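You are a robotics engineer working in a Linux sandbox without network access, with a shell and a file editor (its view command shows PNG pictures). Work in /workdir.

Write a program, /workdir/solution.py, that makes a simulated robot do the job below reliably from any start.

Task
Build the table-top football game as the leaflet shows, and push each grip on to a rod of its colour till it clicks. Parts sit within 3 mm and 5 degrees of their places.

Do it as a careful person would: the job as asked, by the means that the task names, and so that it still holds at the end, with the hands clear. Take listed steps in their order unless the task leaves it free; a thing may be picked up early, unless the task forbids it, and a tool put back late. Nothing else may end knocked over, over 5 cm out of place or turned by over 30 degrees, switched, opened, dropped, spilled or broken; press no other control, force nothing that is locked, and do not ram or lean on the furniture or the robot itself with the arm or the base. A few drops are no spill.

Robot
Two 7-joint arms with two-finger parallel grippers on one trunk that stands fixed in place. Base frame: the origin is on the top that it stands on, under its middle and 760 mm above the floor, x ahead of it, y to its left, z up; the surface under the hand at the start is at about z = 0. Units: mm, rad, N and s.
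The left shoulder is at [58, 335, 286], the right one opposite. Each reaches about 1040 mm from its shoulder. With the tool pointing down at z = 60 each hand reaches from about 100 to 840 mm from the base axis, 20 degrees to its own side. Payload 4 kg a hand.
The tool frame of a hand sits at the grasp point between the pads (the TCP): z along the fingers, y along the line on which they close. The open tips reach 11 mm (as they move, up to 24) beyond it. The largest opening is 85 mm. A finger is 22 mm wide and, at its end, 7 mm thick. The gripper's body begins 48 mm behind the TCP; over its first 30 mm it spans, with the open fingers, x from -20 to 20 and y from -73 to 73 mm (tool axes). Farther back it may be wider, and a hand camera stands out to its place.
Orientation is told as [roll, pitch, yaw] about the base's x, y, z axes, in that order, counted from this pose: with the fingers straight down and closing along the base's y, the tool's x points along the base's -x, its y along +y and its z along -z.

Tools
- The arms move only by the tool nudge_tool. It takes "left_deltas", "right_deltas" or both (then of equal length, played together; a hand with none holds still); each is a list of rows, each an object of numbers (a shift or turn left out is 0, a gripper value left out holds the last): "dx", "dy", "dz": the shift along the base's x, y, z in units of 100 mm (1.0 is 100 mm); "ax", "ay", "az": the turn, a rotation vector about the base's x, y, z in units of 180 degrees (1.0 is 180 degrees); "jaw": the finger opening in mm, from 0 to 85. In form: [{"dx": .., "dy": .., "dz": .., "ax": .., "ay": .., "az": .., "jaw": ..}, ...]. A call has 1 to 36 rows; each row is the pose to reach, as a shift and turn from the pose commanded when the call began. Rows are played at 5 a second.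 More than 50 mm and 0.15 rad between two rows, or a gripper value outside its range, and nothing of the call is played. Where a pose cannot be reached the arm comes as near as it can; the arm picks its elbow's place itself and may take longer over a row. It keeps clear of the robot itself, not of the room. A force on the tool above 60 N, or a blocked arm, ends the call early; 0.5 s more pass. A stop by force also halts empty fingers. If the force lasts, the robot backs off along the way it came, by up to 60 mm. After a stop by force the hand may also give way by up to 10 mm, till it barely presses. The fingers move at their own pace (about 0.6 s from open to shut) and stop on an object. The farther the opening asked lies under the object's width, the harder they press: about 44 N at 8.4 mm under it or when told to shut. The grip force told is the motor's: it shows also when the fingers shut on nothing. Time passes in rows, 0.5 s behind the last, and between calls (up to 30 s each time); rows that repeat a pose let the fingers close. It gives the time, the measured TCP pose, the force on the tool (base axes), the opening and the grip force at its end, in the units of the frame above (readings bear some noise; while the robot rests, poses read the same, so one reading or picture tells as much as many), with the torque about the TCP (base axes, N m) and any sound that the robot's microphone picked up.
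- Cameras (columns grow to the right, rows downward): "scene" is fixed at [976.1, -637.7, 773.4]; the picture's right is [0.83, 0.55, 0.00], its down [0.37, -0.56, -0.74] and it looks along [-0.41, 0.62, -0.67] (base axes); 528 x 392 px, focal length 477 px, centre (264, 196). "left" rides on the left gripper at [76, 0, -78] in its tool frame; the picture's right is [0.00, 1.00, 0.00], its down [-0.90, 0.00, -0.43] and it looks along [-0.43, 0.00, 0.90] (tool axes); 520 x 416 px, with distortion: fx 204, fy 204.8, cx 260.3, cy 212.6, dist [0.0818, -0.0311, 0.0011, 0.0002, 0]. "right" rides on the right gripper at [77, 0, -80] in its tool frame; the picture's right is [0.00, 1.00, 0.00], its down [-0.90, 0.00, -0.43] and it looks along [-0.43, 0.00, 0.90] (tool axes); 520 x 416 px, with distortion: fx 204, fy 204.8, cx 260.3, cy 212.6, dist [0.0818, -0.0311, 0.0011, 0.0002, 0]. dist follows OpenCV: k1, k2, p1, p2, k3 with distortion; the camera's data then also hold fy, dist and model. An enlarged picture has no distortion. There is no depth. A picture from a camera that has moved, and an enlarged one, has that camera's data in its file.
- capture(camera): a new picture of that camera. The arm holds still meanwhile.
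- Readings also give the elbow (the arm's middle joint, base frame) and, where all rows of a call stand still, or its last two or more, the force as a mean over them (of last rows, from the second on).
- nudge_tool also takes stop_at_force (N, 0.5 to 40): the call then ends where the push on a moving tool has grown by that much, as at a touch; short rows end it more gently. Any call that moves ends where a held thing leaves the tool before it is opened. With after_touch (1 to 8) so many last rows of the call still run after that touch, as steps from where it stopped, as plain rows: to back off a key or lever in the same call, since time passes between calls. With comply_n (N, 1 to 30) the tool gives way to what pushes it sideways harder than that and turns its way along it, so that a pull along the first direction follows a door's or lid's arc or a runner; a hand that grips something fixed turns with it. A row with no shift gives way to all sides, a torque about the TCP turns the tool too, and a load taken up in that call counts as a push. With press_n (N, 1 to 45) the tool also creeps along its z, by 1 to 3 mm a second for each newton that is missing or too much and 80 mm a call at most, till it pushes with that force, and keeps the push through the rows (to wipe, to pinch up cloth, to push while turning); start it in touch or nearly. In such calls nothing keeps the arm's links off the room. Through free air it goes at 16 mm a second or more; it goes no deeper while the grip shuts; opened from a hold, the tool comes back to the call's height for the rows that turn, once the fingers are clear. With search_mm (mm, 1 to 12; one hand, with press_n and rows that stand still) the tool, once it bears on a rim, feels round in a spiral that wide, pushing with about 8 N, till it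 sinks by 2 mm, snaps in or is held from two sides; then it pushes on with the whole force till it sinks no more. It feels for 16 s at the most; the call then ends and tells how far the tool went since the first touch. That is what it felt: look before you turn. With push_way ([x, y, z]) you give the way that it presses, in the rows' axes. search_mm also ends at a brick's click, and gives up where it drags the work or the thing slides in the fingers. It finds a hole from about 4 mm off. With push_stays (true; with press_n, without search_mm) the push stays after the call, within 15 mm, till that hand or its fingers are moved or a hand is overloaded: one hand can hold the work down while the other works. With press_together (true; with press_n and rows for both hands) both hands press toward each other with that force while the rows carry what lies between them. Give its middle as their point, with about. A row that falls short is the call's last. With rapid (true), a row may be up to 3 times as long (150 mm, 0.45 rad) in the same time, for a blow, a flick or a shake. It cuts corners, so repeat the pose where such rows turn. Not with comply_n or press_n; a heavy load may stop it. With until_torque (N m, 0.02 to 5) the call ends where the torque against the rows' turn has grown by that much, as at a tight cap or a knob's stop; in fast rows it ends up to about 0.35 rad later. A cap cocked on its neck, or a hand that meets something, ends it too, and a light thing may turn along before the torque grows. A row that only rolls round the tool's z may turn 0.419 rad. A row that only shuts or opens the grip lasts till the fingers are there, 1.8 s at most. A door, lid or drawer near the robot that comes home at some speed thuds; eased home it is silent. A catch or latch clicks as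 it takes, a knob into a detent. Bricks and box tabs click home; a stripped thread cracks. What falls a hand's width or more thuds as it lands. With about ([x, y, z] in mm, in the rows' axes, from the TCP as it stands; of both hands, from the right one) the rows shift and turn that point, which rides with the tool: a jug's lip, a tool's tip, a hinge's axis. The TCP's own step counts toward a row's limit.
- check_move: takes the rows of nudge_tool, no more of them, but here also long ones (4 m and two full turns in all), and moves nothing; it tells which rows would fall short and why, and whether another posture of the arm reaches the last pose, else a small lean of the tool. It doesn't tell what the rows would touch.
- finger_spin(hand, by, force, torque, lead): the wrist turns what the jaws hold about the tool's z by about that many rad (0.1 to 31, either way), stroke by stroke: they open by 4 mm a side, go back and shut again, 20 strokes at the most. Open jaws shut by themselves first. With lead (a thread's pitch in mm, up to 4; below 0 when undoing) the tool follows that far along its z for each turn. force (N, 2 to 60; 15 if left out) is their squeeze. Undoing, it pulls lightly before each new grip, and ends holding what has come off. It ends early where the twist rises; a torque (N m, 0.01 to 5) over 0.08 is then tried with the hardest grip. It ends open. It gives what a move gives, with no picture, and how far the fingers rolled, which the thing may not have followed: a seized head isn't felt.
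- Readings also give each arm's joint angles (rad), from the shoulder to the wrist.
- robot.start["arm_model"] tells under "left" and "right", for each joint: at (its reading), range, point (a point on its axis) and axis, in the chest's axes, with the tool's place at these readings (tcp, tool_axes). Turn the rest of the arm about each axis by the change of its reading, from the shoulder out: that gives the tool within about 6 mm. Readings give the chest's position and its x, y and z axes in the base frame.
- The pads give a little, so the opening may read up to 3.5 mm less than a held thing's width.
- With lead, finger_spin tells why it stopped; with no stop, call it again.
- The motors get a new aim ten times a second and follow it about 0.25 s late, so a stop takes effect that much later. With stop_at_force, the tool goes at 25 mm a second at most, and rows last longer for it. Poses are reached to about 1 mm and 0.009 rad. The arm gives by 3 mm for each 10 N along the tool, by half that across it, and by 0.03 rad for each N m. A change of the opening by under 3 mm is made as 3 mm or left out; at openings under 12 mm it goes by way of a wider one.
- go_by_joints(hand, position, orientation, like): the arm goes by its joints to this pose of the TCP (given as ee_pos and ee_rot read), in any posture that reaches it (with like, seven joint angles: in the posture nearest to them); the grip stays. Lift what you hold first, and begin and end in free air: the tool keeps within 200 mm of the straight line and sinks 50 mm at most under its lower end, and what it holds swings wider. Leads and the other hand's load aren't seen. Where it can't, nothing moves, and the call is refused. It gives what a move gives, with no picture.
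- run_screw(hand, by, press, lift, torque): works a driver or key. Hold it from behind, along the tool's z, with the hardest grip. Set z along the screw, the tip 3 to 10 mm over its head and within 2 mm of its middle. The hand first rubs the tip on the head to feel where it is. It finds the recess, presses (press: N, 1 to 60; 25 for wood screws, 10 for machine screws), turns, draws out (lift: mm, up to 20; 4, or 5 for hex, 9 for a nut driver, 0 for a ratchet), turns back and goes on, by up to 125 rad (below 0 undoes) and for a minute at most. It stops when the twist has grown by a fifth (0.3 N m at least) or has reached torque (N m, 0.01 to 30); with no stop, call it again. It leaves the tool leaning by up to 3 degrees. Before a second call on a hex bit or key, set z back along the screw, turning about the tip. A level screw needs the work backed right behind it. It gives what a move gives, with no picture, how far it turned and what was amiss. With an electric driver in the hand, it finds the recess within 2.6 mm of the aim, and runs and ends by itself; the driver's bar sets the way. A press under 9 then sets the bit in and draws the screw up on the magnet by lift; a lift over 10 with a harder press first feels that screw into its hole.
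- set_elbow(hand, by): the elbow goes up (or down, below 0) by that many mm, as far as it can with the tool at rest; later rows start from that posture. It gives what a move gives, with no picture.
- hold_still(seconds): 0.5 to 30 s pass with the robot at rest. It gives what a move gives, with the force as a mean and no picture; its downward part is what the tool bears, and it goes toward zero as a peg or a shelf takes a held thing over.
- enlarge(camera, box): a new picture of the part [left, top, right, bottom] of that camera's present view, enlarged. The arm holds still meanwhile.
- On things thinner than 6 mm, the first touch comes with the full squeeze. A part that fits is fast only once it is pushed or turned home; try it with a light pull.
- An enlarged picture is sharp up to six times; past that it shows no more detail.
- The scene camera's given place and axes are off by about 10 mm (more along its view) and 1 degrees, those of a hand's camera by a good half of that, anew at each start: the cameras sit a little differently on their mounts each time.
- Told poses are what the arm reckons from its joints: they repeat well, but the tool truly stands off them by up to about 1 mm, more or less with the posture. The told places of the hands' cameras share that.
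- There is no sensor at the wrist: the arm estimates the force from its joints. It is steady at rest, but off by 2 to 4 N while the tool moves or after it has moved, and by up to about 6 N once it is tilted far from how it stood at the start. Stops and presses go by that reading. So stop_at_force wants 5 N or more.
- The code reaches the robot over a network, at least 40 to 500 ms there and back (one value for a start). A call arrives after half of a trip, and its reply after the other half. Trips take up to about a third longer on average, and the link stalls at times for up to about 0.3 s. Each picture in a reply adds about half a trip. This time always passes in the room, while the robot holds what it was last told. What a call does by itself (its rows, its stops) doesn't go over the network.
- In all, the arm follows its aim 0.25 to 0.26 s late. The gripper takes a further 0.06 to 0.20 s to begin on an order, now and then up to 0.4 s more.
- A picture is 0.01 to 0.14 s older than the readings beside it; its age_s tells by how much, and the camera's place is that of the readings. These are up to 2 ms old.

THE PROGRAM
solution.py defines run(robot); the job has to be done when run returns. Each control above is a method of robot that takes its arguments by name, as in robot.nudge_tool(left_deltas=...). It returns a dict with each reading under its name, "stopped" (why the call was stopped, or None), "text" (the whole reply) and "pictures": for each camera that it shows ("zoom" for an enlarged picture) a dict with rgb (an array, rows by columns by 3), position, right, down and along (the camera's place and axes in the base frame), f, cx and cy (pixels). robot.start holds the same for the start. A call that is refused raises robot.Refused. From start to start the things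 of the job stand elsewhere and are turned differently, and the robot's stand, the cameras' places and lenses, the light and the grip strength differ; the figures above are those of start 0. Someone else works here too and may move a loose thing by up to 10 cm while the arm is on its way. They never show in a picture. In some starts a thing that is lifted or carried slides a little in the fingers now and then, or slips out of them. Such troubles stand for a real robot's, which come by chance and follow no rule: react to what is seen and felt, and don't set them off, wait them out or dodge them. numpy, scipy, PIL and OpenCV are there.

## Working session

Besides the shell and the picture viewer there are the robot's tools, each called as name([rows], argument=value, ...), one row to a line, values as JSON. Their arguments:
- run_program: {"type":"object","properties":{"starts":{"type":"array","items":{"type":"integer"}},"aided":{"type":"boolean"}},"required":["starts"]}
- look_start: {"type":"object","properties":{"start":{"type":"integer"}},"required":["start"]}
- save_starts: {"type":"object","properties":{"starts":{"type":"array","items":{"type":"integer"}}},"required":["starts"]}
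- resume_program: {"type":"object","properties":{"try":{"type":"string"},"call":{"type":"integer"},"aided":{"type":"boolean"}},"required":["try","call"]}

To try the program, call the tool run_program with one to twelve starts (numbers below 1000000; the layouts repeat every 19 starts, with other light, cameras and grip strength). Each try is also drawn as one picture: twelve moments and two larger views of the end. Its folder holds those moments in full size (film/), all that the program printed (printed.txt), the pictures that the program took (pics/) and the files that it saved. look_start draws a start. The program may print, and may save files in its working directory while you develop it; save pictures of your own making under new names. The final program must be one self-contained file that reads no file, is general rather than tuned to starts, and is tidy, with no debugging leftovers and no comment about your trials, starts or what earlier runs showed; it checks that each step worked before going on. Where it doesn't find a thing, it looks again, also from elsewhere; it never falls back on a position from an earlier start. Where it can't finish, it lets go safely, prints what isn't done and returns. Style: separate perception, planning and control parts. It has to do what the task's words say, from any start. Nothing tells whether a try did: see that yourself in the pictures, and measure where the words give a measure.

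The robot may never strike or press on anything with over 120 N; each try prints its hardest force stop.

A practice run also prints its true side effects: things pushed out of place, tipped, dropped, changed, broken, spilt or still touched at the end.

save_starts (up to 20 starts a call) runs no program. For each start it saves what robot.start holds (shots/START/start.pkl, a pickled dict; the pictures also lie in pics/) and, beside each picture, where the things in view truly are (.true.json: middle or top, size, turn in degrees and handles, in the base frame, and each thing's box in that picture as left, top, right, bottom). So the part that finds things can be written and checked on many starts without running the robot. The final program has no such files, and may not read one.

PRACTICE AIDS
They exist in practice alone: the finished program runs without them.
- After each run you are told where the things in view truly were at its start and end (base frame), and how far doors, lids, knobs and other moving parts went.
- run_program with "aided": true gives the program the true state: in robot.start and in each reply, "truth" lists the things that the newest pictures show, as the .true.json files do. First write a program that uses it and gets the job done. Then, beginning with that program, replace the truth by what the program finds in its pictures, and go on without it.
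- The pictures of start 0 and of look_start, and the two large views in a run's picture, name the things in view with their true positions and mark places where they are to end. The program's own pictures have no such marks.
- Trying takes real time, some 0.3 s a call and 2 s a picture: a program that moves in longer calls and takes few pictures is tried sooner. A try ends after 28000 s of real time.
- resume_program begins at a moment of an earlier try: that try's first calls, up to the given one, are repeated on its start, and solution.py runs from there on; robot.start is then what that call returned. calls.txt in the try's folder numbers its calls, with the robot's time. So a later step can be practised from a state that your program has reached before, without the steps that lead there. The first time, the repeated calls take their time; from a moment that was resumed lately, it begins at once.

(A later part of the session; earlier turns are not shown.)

```bash
cd /workdir && ls && wc -l src/* && cat build.sh && cat src/h_planner.py
```

```text
D0.npy
X1.npy
__pycache__
bak
build.sh
dev_chaos.py
dev_exp1.py
dev_grip.py
dev_phys.py
dev_rec.py
dev_state.py
dev_survey.py
devlib.py
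devtruth.py
ed.py
exp.py
geo1.py
geo2.py
geo3.py
geo4.py
geo5.py
kin0.py
lib0.py
mkstate.py
mont.py
mz.py
pics
replay.py
runs
shots
show.sh
solution.py
src
start0
t1.py
t_all.py
t_cal.py
t_case.py
t_dbg.py
t_find.py
t_fit.py
t_goal.py
t_held.py
t_ik.py
t_load.py
t_map.py
t_mask.py
t_ov.py
t_over.py
t_plan.py
t_refit.py
t_rod.py
t_shape.py
t_slips.py
t_stock.py
t_stray.py
t_track.py
t_why.py
v
   151 src/a_geometry.py
   191 src/b_kit.py
    44 src/c_hand.py
   105 src/d_view.py
   211 src/e_fit.py
   208 src/e_gfind.py
   105 src/e_hstray.py
    77 src/f_arm.py
   145 src/g_grasps.py
   215 src/h_planner.py
   169 src/h_tchooser.py
   206 src/i_control.py
   214 src/j_lookout.py
   279 src/k_builder.py
  2320 total
#!/bin/bash
# build.sh [dev files...]
cd /workdir; cat src/[a-z]_*.py "$@" > solution.py; python3 -m py_compile solution.py && wc -l solution.py
# ---- Postures and ways -----------------------------------------------------------------

Station = namedtuple("Station", "tool posture")
Load = namedtuple("Load", "thing held width origin")  # a thing in the fingers: its pose in the tool's axes, and where it lay
STAND_OFF = shift(z=-95)  # from a grasp to the place from which the hand looks at it
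RELEASE = 8.0  # how far the fingers open to let a thing go
TIGHT = -1.5  # the room at which the fingers have used up a thing's margin


def hover_height(kind):
    """How far above its seat a part is brought before it is set down."""
    return 60 if kind is GOAL else 70 if kind in RODS else 45


class Planner:
    """Finds postures, viewpoints and ways that the arms can reach and that touch nothing."""

    def __init__(self, start, table):
        self.arms = {side: Arm(start["arm_model"][side], start) for side in SIDES}
        self.stands = [Thing(STAND, shift(*arm.points[0, :2])) for arm in self.arms.values()]
        self.stands += [Thing(STAND, shift(z=z)) for z in (0, 350, 700)]
        self.table = table
        self.ceiling = 0.0  # while the table is not known, the hands stay above this height

    def reach(self, side, groups):
        """For groups of tool poses: a posture for each pose, and a cost that is infinite out of reach."""
        groups = np.asarray(groups)
        arm, (count, size) = self.arms[side], groups.shape[:2]
        costs, postures = np.full(count, np.inf), np.zeros((count, size, 7))
        wrists = groups[..., :3, :3] @ arm.wrist + groups[..., :3, 3]
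        near = (np.linalg.norm(wrists - arm.shoulder, axis=-1) < arm.LENGTH).all(1) & (groups[:, 0, 2, 2] < -0.34)
        for rank, swivel in enumerate(arm.SWIVELS if near.any() else ()):
            found, usable = (value.reshape(near.sum(), size, -1) for value in arm.solve(groups[near].reshape(-1, 4, 4), swivel))
            cost = 0.15 * rank + 3 * np.maximum(0.25 - arm.slack(found).min(1), 0)
            cost[~usable.all((1, 2)) | (np.ptp(found, axis=1).max(1) > 1.5)] = np.inf
            better = cost < costs[near]
            rows = np.flatnonzero(near)[better]
            costs[rows], postures[rows] = cost[better], found[better]
        lean = np.degrees(np.arccos(np.clip(-groups[:, 0, 2, 2], -1, 1)))
        return postures, costs + lean / 60 + (lean / 35) ** 2

    def station(self, side, tool):
        postures, costs = self.reach(side, [[tool]])
        if not np.isfinite(costs[0]):
            raise Trouble(f"the {side} hand cannot reach {tool[:3, 3].round()}")
        return Station(tool, postures[0, 0])

    def gaps(self, side, tools, postures, opening, ignore=(), load=None, other=None):
        """For each pose, the least room that is left round the arm, the hand and its load."""
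        tools, (centres, radii) = np.asarray(tools), hand_spheres(opening)
        things = self.table.besides(*ignore, load and load.thing)
        if load is not None:
            points = apply(load.held, np.vstack([box.edge_points(8) for box in load.thing.kind.boxes]))
            centres, radii = np.vstack([points, centres]), np.r_[np.zeros(len(points)), radii]
        hand, (links, link_radii) = spread(tools, centres), self.arms[side].spheres(postures)
        room = np.minimum(room_left(hand, radii, things + self.stands), 20 * room_left(links, link_radii + 2, things))
        room = np.minimum(room, (hand[..., 2] - radii).min(1) - self.ceiling - 1.2)
        return room if other is None else np.minimum(room, self.gaps_to_other(side, tools, postures, other))

    def gaps_to_other(self, side, tools, postures, other):
        """For each pose, the room that is left to the other arm at its station."""
        def body(arm, poses, bends):
            bulk, (links, radii) = np.vstack([hand_bulk(FULLY_OPEN), (0, 0, -20, 42)]), arm.spheres(bends)
            return np.concatenate([links, spread(poses, bulk[:, :3])], 1), np.r_[radii, bulk[:, 3]]

        own, radii = body(self.arms[side], tools, postures)
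        theirs, _ = body(self.arms[opposite(side)], other.tool[None], other.posture[None])
        return (np.linalg.norm(own[:, :, None] - theirs[0], axis=-1) - radii[:, None] - radii).min((1, 2)) - 8

    def can_swing(self, side, start, goal, other):
        """Whether an empty hand has ample room to go between two stations by its joints."""
        postures = np.linspace(start.posture, goal.posture, 24)
        return self.gaps(side, self.arms[side].forward(postures)[2], postures, FULLY_OPEN, other=other).min() > 40

    def route(self, side, start, goal, opening, load=None, other=None):
        """Stations along a low way with ample room between two stations, or else the widest narrow one; None if there is none."""
        arm, ends = self.arms[side], np.array([start.tool[:3, 3], goal.tool[:3, 3]])
        first, narrow = arm.solve(start.tool[None], start.posture[2])[0][0], []
        for height, slant in itertools.product((0, 130, 170, 220, 280, 340, 400, 460), (0.0, 0.3)):
            shares = np.array([0, slant, 1 - slant, 1])
            marks = ends[0] + shares[:, None] * (ends[1] - ends[0])
            marks[1:3, 2] = np.maximum(marks[1:3, 2], height)
            effort = np.maximum(np.linalg.norm(np.diff(marks, axis=0), axis=1) / 14, np.diff(shares) * np.abs(goal.posture - first).max() / 0.06)
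            steps = np.concatenate([leg + np.arange(n) / n for leg, n in enumerate(np.ceil(effort).astype(int)) if n] + [[3]])
            blend = first + np.interp(steps, range(4), shares)[:, None] * (goal.posture - first)
            tools = arm.forward(blend)[2]
            tools[:, :3, 3] = np.column_stack([np.interp(steps, range(4), column) for column in marks.T])
            tools[0], tools[-1] = start.tool, goal.tool
            postures = arm.solve(tools, blend[:, 2])[0]
            misses = np.linalg.norm(arm.forward(postures)[2][:, :3, 3] - tools[:, :3, 3], axis=1)
            slack = arm.slack(postures)
            if misses.max() > 3 or slack.min() < min(slack[0], 0) - 0.08 or np.abs(np.diff(postures, axis=0)).max(initial=0) > 0.4:
                continue
            room = self.gaps(side, tools, postures, opening, load=load, other=other)
            gone = np.linalg.norm(tools[:, None, :3, 3] - ends, axis=2)
            wanted = np.minimum((np.minimum(room[[0, -1]], 10) + 0.3 * np.maximum(gone - 15, 0)).min(1), 22)
            if np.all(room >= wanted - 3):
                return list(map(Station, tools, postures))
            if np.all(room >= np.minimum(wanted, 10) - 3):
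                narrow.append(((wanted - room).max(), list(map(Station, tools, postures))))
        return min(narrow, key=lambda entry: entry[0])[1] if narrow else None

    def swing_within(self, side, way, other):
        """The first and the last station of a long stretch of a way that an empty hand can swing across; None if there is none."""
        ends = [int(share * (len(way) - 1)) for share in (0, 0.1, 0.2, 0.35)]
        for first, cut in sorted(itertools.product(ends, ends), key=sum):
            if self.can_swing(side, way[first], way[-1 - cut], other):
                return first, len(way) - 1 - cut
        return None

    def is_covered(self, thing, where):
        """Whether a thing would catch on another if it were lifted straight up from a pose."""
        hull = thing.kind.hull.placed(where)
        points = np.vstack([box.edge_points(5) for box in boxes_of(self.table.besides(thing))])
        points = points[np.abs(points[:, 2] - hull.corners()[:, 2].max() - 52) < 50]
        return bool(np.any(hull.distance(np.c_[points[:, :2], np.full(len(points), hull.frame[2, 3])]) < 4))

    def way_up(self, side, start, load):
        """Tool poses that lift a load: straight up, or first sideways from under what covers it."""
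        lift = hover_height(load.thing.kind) * Z
        if not self.is_covered(load.thing, load.origin):
            return [moved(start.tool, lift)]
        for aside in np.pad(np.vstack([ring(distance, 12) for distance in (20, 40, 70)]), ((0, 0), (0, 1))):
            tools = [moved(start.tool, 3 * Z + share * aside) for share in np.linspace(0, 1, 8)] + [moved(start.tool, aside + lift)]
            room = self.gaps(side, tools, np.tile(start.posture, (len(tools), 1)), round(load.width), load=load)
            if room.min() > min(room[0], 0) - 0.5 and not self.is_covered(load.thing, moved(load.origin, aside)):
                return tools
        raise Trouble(f"the {load.thing.kind.name} cannot be got out from where it lies")

    def viewpoint(self, side, target, height, posture, aside=(0, 0), unlike=()):
        """A station from which the hand's camera sees a point from as nearly above as may be, or from so far aside.

        With other tool poses in unlike, it is one that sees the point quite otherwise than they do."""
        places = [(0, 0, 0)] + list(itertools.product((0.3, 0.55, 0.8, 1.1), range(0, 360, 45), (0.0, 0.5, 1.0)))
        cameras = np.array([shift(*target) @ turn(Z, way) @ shift(-slope * height, 0, height)
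                            @ turn(Y, 180 - facing * np.degrees(np.arctan(slope))) for slope, way, facing in places])
        tools = (cameras[:, None] @ [turn(Z, spin) @ inverse(CAMERA_MOUNT) for spin in range(0, 360, 30)]).reshape(-1, 4, 4)

        def sights(poses):
            return spread(np.linalg.inv(poses @ CAMERA_MOUNT), np.array([target]))[:, 0]

        across, down = (sights(tools)[:, :2] / sights(tools)[:, 2:]).T
        tools = tools[(np.abs(across) < 0.6) & (down > -0.5) & (down < 0.1)]
        postures, costs = self.reach(side, tools[:, None])
        astray = np.linalg.norm((tools @ CAMERA_MOUNT if np.any(aside) else tools)[:, :2, 3] - target[:2] - aside, axis=1)
        costs = 0.4 * costs + astray / (70 if np.any(aside) else 150) + 0.3 * np.abs(postures[:, 0] - posture).max(1)
        if len(unlike):
            turned = np.linalg.norm(tools[:, None, :3, :3] - np.array(unlike)[:, :3, :3], axis=(2, 3))
            shifted = np.linalg.norm(sights(tools)[:, None] - sights(np.array(unlike)), axis=2)
            costs -= (2 * turned + np.minimum(shifted, 250) / 70).min(1)
        else:
            costs += np.linalg.norm(sights(tools)[:, :2], axis=1) / 150
        for index in cheapest(costs):
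            if self.gaps(side, tools[index][None], postures[index], FULLY_OPEN)[0] > 25:
                return Station(tools[index], postures[index, 0])
        raise Trouble(f"the {side} hand has no view of {np.round(target)}")

    def sight_of_pitch(self, tool, opening, load):
        """How firmly the lines that a hand's camera would see from a pose fix the pose of the case."""
        camera, points = tool @ CAMERA_MOUNT, apply(self.table.case.pose, CASE.marks)
        boxes = hand_boxes(tool, opening) + boxes_of(self.table.besides(load and load.thing))
        boxes += Thing(load.thing.kind, tool @ load.held).boxes() if load else []
        local, normals = apply(inverse(camera), points), np.cross(Z, CASE.ways)
        shown = (np.abs(local[:, :2]) < local[:, 2:] * (1.1, 0.88)).all(1) & ~blocked(camera[:3, 3], points, boxes, 4)
        slopes = np.c_[normals[:, :2], np.cross(CASE.marks, normals)[:, 2] / 100] * unit(camera[:3, 3] - points)[:, 2:]
        return np.linalg.eigvalsh(slopes[shown].T @ slopes[shown])[0]

    def peek(self, side, tool, opening, load):
        """A station at or near a pose, turned like it, from which the camera sees the pitch well."""
        steps = (0, -40, 40, -80, 80, -130, 130)
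        offsets = corners(steps, steps, (0, 45, 90)) @ self.table.case.pose[:3, :3].T
        tools = np.array([moved(tool, offset) for offset in offsets])
        postures, costs = self.reach(side, np.stack([tools, np.broadcast_to(tool, tools.shape)], 1))
        for index in np.flatnonzero(np.isfinite(costs)):
            sight = self.sight_of_pitch(tools[index], opening, load)
            costs[index] += np.linalg.norm(offsets[index]) / 100 + 6 / (sight + 0.3)
        for index in cheapest(costs):
            if self.gaps(side, tools[index][None], postures[index, :1], opening, load=load)[0] > (15 if index else TIGHT):
                return Station(tools[index], postures[index, 0])
        raise Trouble(f"the {side} hand has no view of the pitch")

    def room_at(self, side, tools, postures, opening, ignore=()):
        """The least room that the hand has on straight ways from the first of the poses to each of the others."""
        room = self.gaps(side, tools[:1], postures[:1], opening, ignore)[0]
        if room < TIGHT:
            return room
        ways = list(itertools.product(range(1, len(tools)), (0.06, 0.15, 0.3, 0.6, 1.0)))
        path = [between(tools[0], tools[end], share) for end, share in ways]
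        bends = np.array([postures[0] + (postures[end] - postures[0]) * share for end, share in ways])
        return min(room, self.gaps(side, path, bends, opening, ignore).min())

    def rest(self, side):
        """Where an idle hand waits."""
        way = 70 if side == "left" else -70
        return self.station(side, shift(*self.arms[side].shoulder[:2], 380) @ turn(Z, way) @ shift(460) @ turn(Z, 180 - 1.3 * way) @ TOOL_DOWN)


def opposite(side):
    return SIDES[1 - SIDES.index(side)]


def cheapest(costs):
    return np.argsort(costs)[:np.isfinite(costs).sum()]


def room_left(centres, radii, things):
    """For each row of spheres, how far the nearest one stays outside the margins of the things."""
    room, radii = np.full(centres.shape[:2], 60.0), np.broadcast_to(radii, centres.shape[:2])
    for thing in things:
        near = thing.kind.hull.placed(thing.pose).distance(centres) - radii < 40
        for box in thing.boxes() if near.any() else ():
            room[near] = np.minimum(room[near], box.distance(centres[near]) - radii[near] - thing.kind.margin)
    return room.min(1)
```

```bash
cd /workdir && cat src/f_arm.py && cat src/i_control.py
```

```text
# ======================================================================================
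# Planning
# ======================================================================================

class Arm:
    """The kinematics of one arm. All methods take many postures or poses at once."""

    MARGINS = np.array([0.2, 0.2, 0.2, 0.1, 0.25, 0.12, 0.2])  # kept to the joints' ends
    LEAST_BEND = {3: 0.45, 5: 0.25}  # elbow and wrist are not stretched further than this
    LENGTH = 790.0  # from the shoulder to the wrist, at the most
    SWIVELS = (-0.3, 0.3, -0.9, 0.9)  # readings of the third joint, the best first

    def __init__(self, model, start):
        chest = pose(np.array(start["chest axes"]).T, start["chest position"])
        self.known = np.array(model["at"])
        self.low, self.high = np.array(model["range"]).T + [self.MARGINS, -self.MARGINS]
        for joint, bend in self.LEAST_BEND.items():
            self.low[joint] = bend
        self.points = apply(chest, model["point"])
        self.axes = unit(np.array(model["axis"]) @ chest[:3, :3].T)
        self.tool = chest @ pose(np.array(model["tool_axes"]).T, model["tcp"])
        self.wrist = apply(inverse(self.tool), self.points[5])
        self.shoulder = self.points[1]

    def forward(self, postures):
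        """The joints' points and axes, and the tool's pose."""
        rotation, offset = np.tile(np.eye(3), (len(postures), 1, 1)), 0.0
        points, axes = [], []
        for point, axis, angles in zip(self.points, self.axes, (postures - self.known).T):
            points.append(rotation @ point + offset)
            axes.append(rotation @ axis)
            rotation = rotation @ Rotation.from_rotvec(np.outer(angles, axis)).as_matrix()
            offset = points[-1] - rotation @ point
        frames = np.tile(np.eye(4), (len(postures), 1, 1))
        frames[:, :3, :3], frames[:, :3, 3] = rotation, offset
        return np.stack(points, 1), np.stack(axes, 1), frames @ self.tool

    def solve(self, tools, swivels):
        """Postures with the elbow up that reach the poses, and which of them are fit for use."""
        wrists = tools[:, :3, :3] @ self.wrist + tools[:, :3, 3]
        postures = np.tile([0, 0.6, 0, 1.4, 0, 0, 0.0], (len(tools), 1))
        postures[:, 2] = swivels
        points, axes, _ = self.forward(postures)
        postures[:, 0] = self._angle(points[:, 5] - self.shoulder, wrists - self.shoulder, axes[:, 0])
        for _ in range(10):
            points, axes, _ = self.forward(postures)
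            miss = wrists - points[:, 5]
            rates = np.cross(axes, points[:, 5:6] - points)[:, [0, 1, 3]]
            normal = rates @ rates.transpose(0, 2, 1) + 50 * np.eye(3)
            step = np.linalg.solve(normal, rates @ miss[..., None])[..., 0]
            postures[:, [0, 1, 3]] += step / np.maximum(1, np.abs(step).max(1, keepdims=True) / 0.5)
        last_axis = tools[:, :3, :3] @ (self.tool[:3, :3].T @ self.axes[6])
        axes = self.forward(postures)[1]
        hinge = unit(np.cross(axes[:, 6], last_axis))
        postures[:, 4] = self._angle(axes[:, 5], hinge, axes[:, 4])
        postures[:, 5] = self._angle(axes[:, 6], last_axis, hinge)
        postures[:, 6] = self._angle(self.forward(postures)[2][:, :3, 0], tools[:, :3, 0], last_axis)
        return postures, (np.linalg.norm(miss, axis=1) < 1) & (self.slack(postures) > 0)

    def slack(self, postures):
        """How far the nearest joint is from the end of its working range."""
        return np.minimum(postures - self.low, self.high - postures).min(-1)

    def spheres(self, postures):
        """Centres and radii of spheres that cover the links up to the gripper."""
        points = self.forward(postures)[0]
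        links = [(1, 3, 9, 50), (3, 5, 8, 44), (5, 6, 5, 40)]
        centres = np.concatenate([np.linspace(points[:, a], points[:, b], count, axis=1) for a, b, count, _ in links], 1)
        return centres, np.concatenate([np.full(count, radius) for _, _, count, radius in links])

    @staticmethod
    def _angle(start, end, axis):
        """The turn about an axis that takes one direction to another."""
        start, end = (v - axis * (v * axis).sum(1, keepdims=True) for v in (start, end))
        return np.arctan2((np.cross(start, end) * axis).sum(1), (start * end).sum(1))


# ======================================================================================
# Control
# ======================================================================================

class Link:
    """The line to the robot, with its latest readings."""

    def __init__(self, robot):
        self.robot, self.readings = robot, robot.start

    def call(self, name, **arguments):
        try:
            reply = getattr(self.robot, name)(**arguments)
        except self.robot.Refused as refusal:
            raise Trouble(f"the robot refused {name}: {refusal}") from refusal
        self.readings = {**self.readings, **reply}
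        return reply


class Hand:
    """One arm with its fingers and its camera."""

    FAST, SLOW = (42.0, 7.0), (12.0, 3.0)  # mm and degrees for each row

    def __init__(self, link, side):
        self.link, self.side = link, side
        self.lens = {key: link.readings["pictures"][side][key] for key in ("f", "cx", "cy")}
        self.frame = np.array(link.readings["pictures"][side]["rgb"].shape[1::-1])
        self.offsets = [np.zeros(3)]  # from the tool's place as the readings have it to that which goes with the pictures
        self.tool = self.sensed()  # the pose that was last commanded; the tool keeps to it within about a millimetre
        self.correction = None  # from the camera's told pose to its true one, once that is measured
        self.gains = None  # the camera's white balance, once that is measured
        self.load = None

    def read(self, name):
        return np.array(self.link.readings[f"{self.side}_{name}"], float)

    def sensed(self):
        rotation = Rotation.from_euler("xyz", self.read("ee_rot")).as_matrix()
        return pose(rotation, self.read("ee_pos") + np.median(self.offsets, 0)) @ TOOL_DOWN

    def note_move(self, aim, reply):
        """Keeps track of the commanded pose; gives how far the move fell short, in mm and degrees."""
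        distance, angle = apart(self.sensed(), aim)
        self.tool = self.sensed() if reply["stopped"] or distance > 3 or angle > 1.2 else aim
        return distance, angle

    def station(self):
        return Station(self.tool, self.read("joint angles"))

    def opening(self):
        return int(np.clip(self.read("width").round(), 0, FULLY_OPEN))

    def holds(self):
        """Whether the hand's load is still between its fingers."""
        if self.load and self.read("width") < self.load.width - 3:
            self.load = None
        return self.load is not None

    def row(self, where):
        """The row of a move that takes the tool to a pose."""
        spin = Rotation.from_matrix(where[:3, :3] @ self.tool[:3, :3].T).as_rotvec() / np.pi
        return dict(zip(("dx", "dy", "dz", "ax", "ay", "az"), map(float, np.r_[(where - self.tool)[:3, 3] / 100, spin])))

    def play(self, poses, jaw=None, **options):
        """Plays poses as rows, and gives the last reply."""
        for first in range(0, len(poses), 24):
            rows = [self.row(where) | ({} if jaw is None else {"jaw": float(jaw)}) for where in poses[first:first + 24]]
            reply = self.link.call("nudge_tool", **{self.side + "_deltas": rows}, **options)
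            distance, angle = self.note_move(poses[first + len(rows) - 1], reply)
            if reply["stopped"] or distance > 7 or angle > 1.5:
                break
        return reply

    def follow(self, path, pace=FAST, jaw=None):
        """Goes along a path, starting and ending gently."""
        if not path:
            return
        path = [self.tool] + list(path)
        marks = np.r_[0, np.cumsum([max(np.divide(apart(a, b), pace)) + 1e-6 for a, b in zip(path, path[1:])])]
        count = int(marks[-1]) + 3
        steps = np.minimum(np.minimum(np.arange(1, count + 1), np.arange(count, 0, -1)) * 0.35, 1)
        shares = np.interp(np.cumsum(steps) / steps.sum() * marks[-1], marks, range(len(path)))
        legs = np.minimum(shares.astype(int), len(path) - 2)
        reply = self.play([between(path[leg], path[leg + 1], share - leg) for leg, share in zip(legs, shares)], jaw)
        if not reply["stopped"] and 3 < apart(self.tool, path[-1])[0] < 20:  # it had been held back from its aim when it set out
            reply = self.play([between(self.tool, path[-1], share) for share in (0.5, 1.0)])
        distance, angle = apart(self.tool, path[-1])
        if reply["stopped"] or distance > 6 or angle > 3:
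            raise Trouble(f"the {self.side} hand did not get to {path[-1][:3, 3].round()}: {reply['stopped'] or 'out of reach'}")

    def feel_to(self, goal, force=9.0, step=5.0, **options):
        """Goes straight to a pose, but stops at a touch; tells whether it got there."""
        count = int(max(np.divide(apart(self.tool, goal), (step, 2.0)))) + 1
        reply = self.play([between(self.tool, goal, (row + 1) / count) for row in range(count)], stop_at_force=force, **options)
        return not reply["stopped"] and apart(self.tool, goal)[0] < 3

    def set_fingers(self, opening):
        self.play([self.tool], jaw=np.clip(opening, 0, FULLY_OPEN))

    def go_by_joints(self, station):
        """Swings the arm to a station; tells whether the robot found a way."""
        angles = Rotation.from_matrix((station.tool @ TOOL_DOWN)[:3, :3]).as_euler("xyz")
        position = station.tool[:3, 3] - np.median(self.offsets, 0)
        try:
            reply = self.link.call("go_by_joints", hand=self.side, position=position.tolist(),
                                   orientation=angles.tolist(), like=station.posture.tolist())
        except Trouble:
            return False
        self.note_move(station.tool, reply)
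        if reply["stopped"]:
            raise Trouble(f"the {self.side} arm was stopped: {reply['stopped']}")
        return True

    def raise_elbow(self):
        self.link.call("set_elbow", hand=self.side, by=300)

    def look(self, points=None, margin=12.0):
        """A view that is enlarged just so far that it holds the points; without points, the widest view."""
        correction = np.eye(4) if self.correction is None else self.correction
        low, high = np.zeros(2), self.frame
        if points is not None:
            local = apply(inverse(self.tool @ CAMERA_MOUNT @ correction), points)
            scale = self.lens["f"] / np.maximum(local[:, 2:], 20)
            pixels = local[:, :2] * scale + (self.lens["cx"], self.lens["cy"])
            low, high = np.clip([(pixels - margin * scale).min(0), (pixels + margin * scale).max(0)], 0, self.frame)
        half = self.frame * np.clip(((high - low) / self.frame).max(), 1 / 6, 1) / 2
        middle = np.clip((low + high) / 2, half, self.frame - half)
        reply = self.link.call("enlarge", camera=self.side, box=[int(round(edge)) for edge in np.r_[middle - half, middle + half]])
        view = View(reply["pictures"]["zoom"], correction, self.gains)
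        self.offsets.append(view.tool[:3, 3] - self.read("ee_pos"))
        view.hidden = view.cover([box.corners() for box in hand_boxes(view.tool, self.opening())], 4 if self.correction is None else 0.5)
        return view


class Crew:
    """Both hands, moved along ways that the planner finds clear."""

    EASY_PUSH, HARD_PUSH = 8.0, 46.0  # N

    def __init__(self, link, planner):
        self.link, self.planner = link, planner
        self.hands = {side: Hand(link, side) for side in SIDES}

    def alone(self, side):
        """One hand, with the other out of its way."""
        self.park(self.hands[opposite(side)])
        return self.hands[side]

    def outermost_first(self):
        """The hands in the order in which they can leave: the arm that reaches further lies over the other."""
        return sorted(self.hands.values(), key=lambda hand: -np.linalg.norm(hand.tool[:2, 3]))

    def park(self, hand):
        self.travel(hand, self.planner.rest(hand.side))

    def travel(self, hand, goal):
        """Takes a hand to a station; if it is empty, by its joints for as much of the way as there is room to."""
        start, other = hand.station(), self.hands[opposite(hand.side)].station()
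        if max(apart(start.tool, goal.tool)) < 2 and (hand.load or np.abs(start.posture - goal.posture).max() < 1.2):
            return
        swings = hand.load is None and max(np.divide(apart(start.tool, goal.tool), (150, 20))) + np.abs(start.posture - goal.posture).max() > 1
        if swings and self.planner.can_swing(hand.side, start, goal, other) and hand.go_by_joints(goal):
            return
        way = self.planner.route(hand.side, start, goal, hand.opening(), hand.load, other)
        if way is None:
            raise Trouble(f"the {hand.side} hand has no clear way to {goal.tool[:3, 3].round()}")
        first, last = swings and self.planner.swing_within(hand.side, way, other) or (0, 0)
        if last:
            hand.follow([station.tool for station in way[1:first + 1]])
            way = way[last + 1:] if hand.go_by_joints(way[last]) else way[first:]
        hand.follow([station.tool for station in way])
        if abs(hand.station().posture[2] - goal.posture[2]) > 0.6:
            hand.raise_elbow()

    def move_both(self, aims, rows=1):
        """Takes both hands to poses nearby at once."""
        deltas = {hand.side + "_deltas": [hand.row(between(hand.tool, aim, (row + 1) / rows)) for row in range(rows)] for hand, aim in aims.items()}
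        reply = self.link.call("nudge_tool", **deltas)
        for hand, aim in aims.items():
            hand.tool = hand.sensed() if reply["stopped"] else aim
        return reply

    def press_home(self, pusher, holder, way, free_run):
        """One hand pushes along a way and the other holds against it, till it clicks; tells whether it did.

        For the length of free_run it has to go easily. The arms bend under the load, so each step aims
        further by as much as the hands have given way."""
        wanted = {hand: hand.sensed() for hand in (pusher, holder)}
        unloaded, clicked = pusher.read("ft_force"), False
        for _ in range(40):
            aims = {}
            for hand, where in wanted.items():
                offset = (where - hand.sensed())[:3, 3]
                if hand is pusher:
                    offset += way * (3 - offset @ way)
                aims[hand] = pose(where[:3, :3] @ hand.sensed()[:3, :3].T @ hand.tool[:3, :3], hand.tool[:3, 3] + offset)
            reply = self.move_both(aims)
            clicked = "snap" in reply["text"] or "click" in reply["text"]
            limit = self.HARD_PUSH if (pusher.sensed() - wanted[pusher])[:3, 3] @ way > free_run else self.EASY_PUSH
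            if clicked or reply["stopped"] or (unloaded - pusher.read("ft_force")) @ way > limit:
                break
        self.move_both({hand: hand.sensed() for hand in wanted}, rows=4)
        return clicked
```

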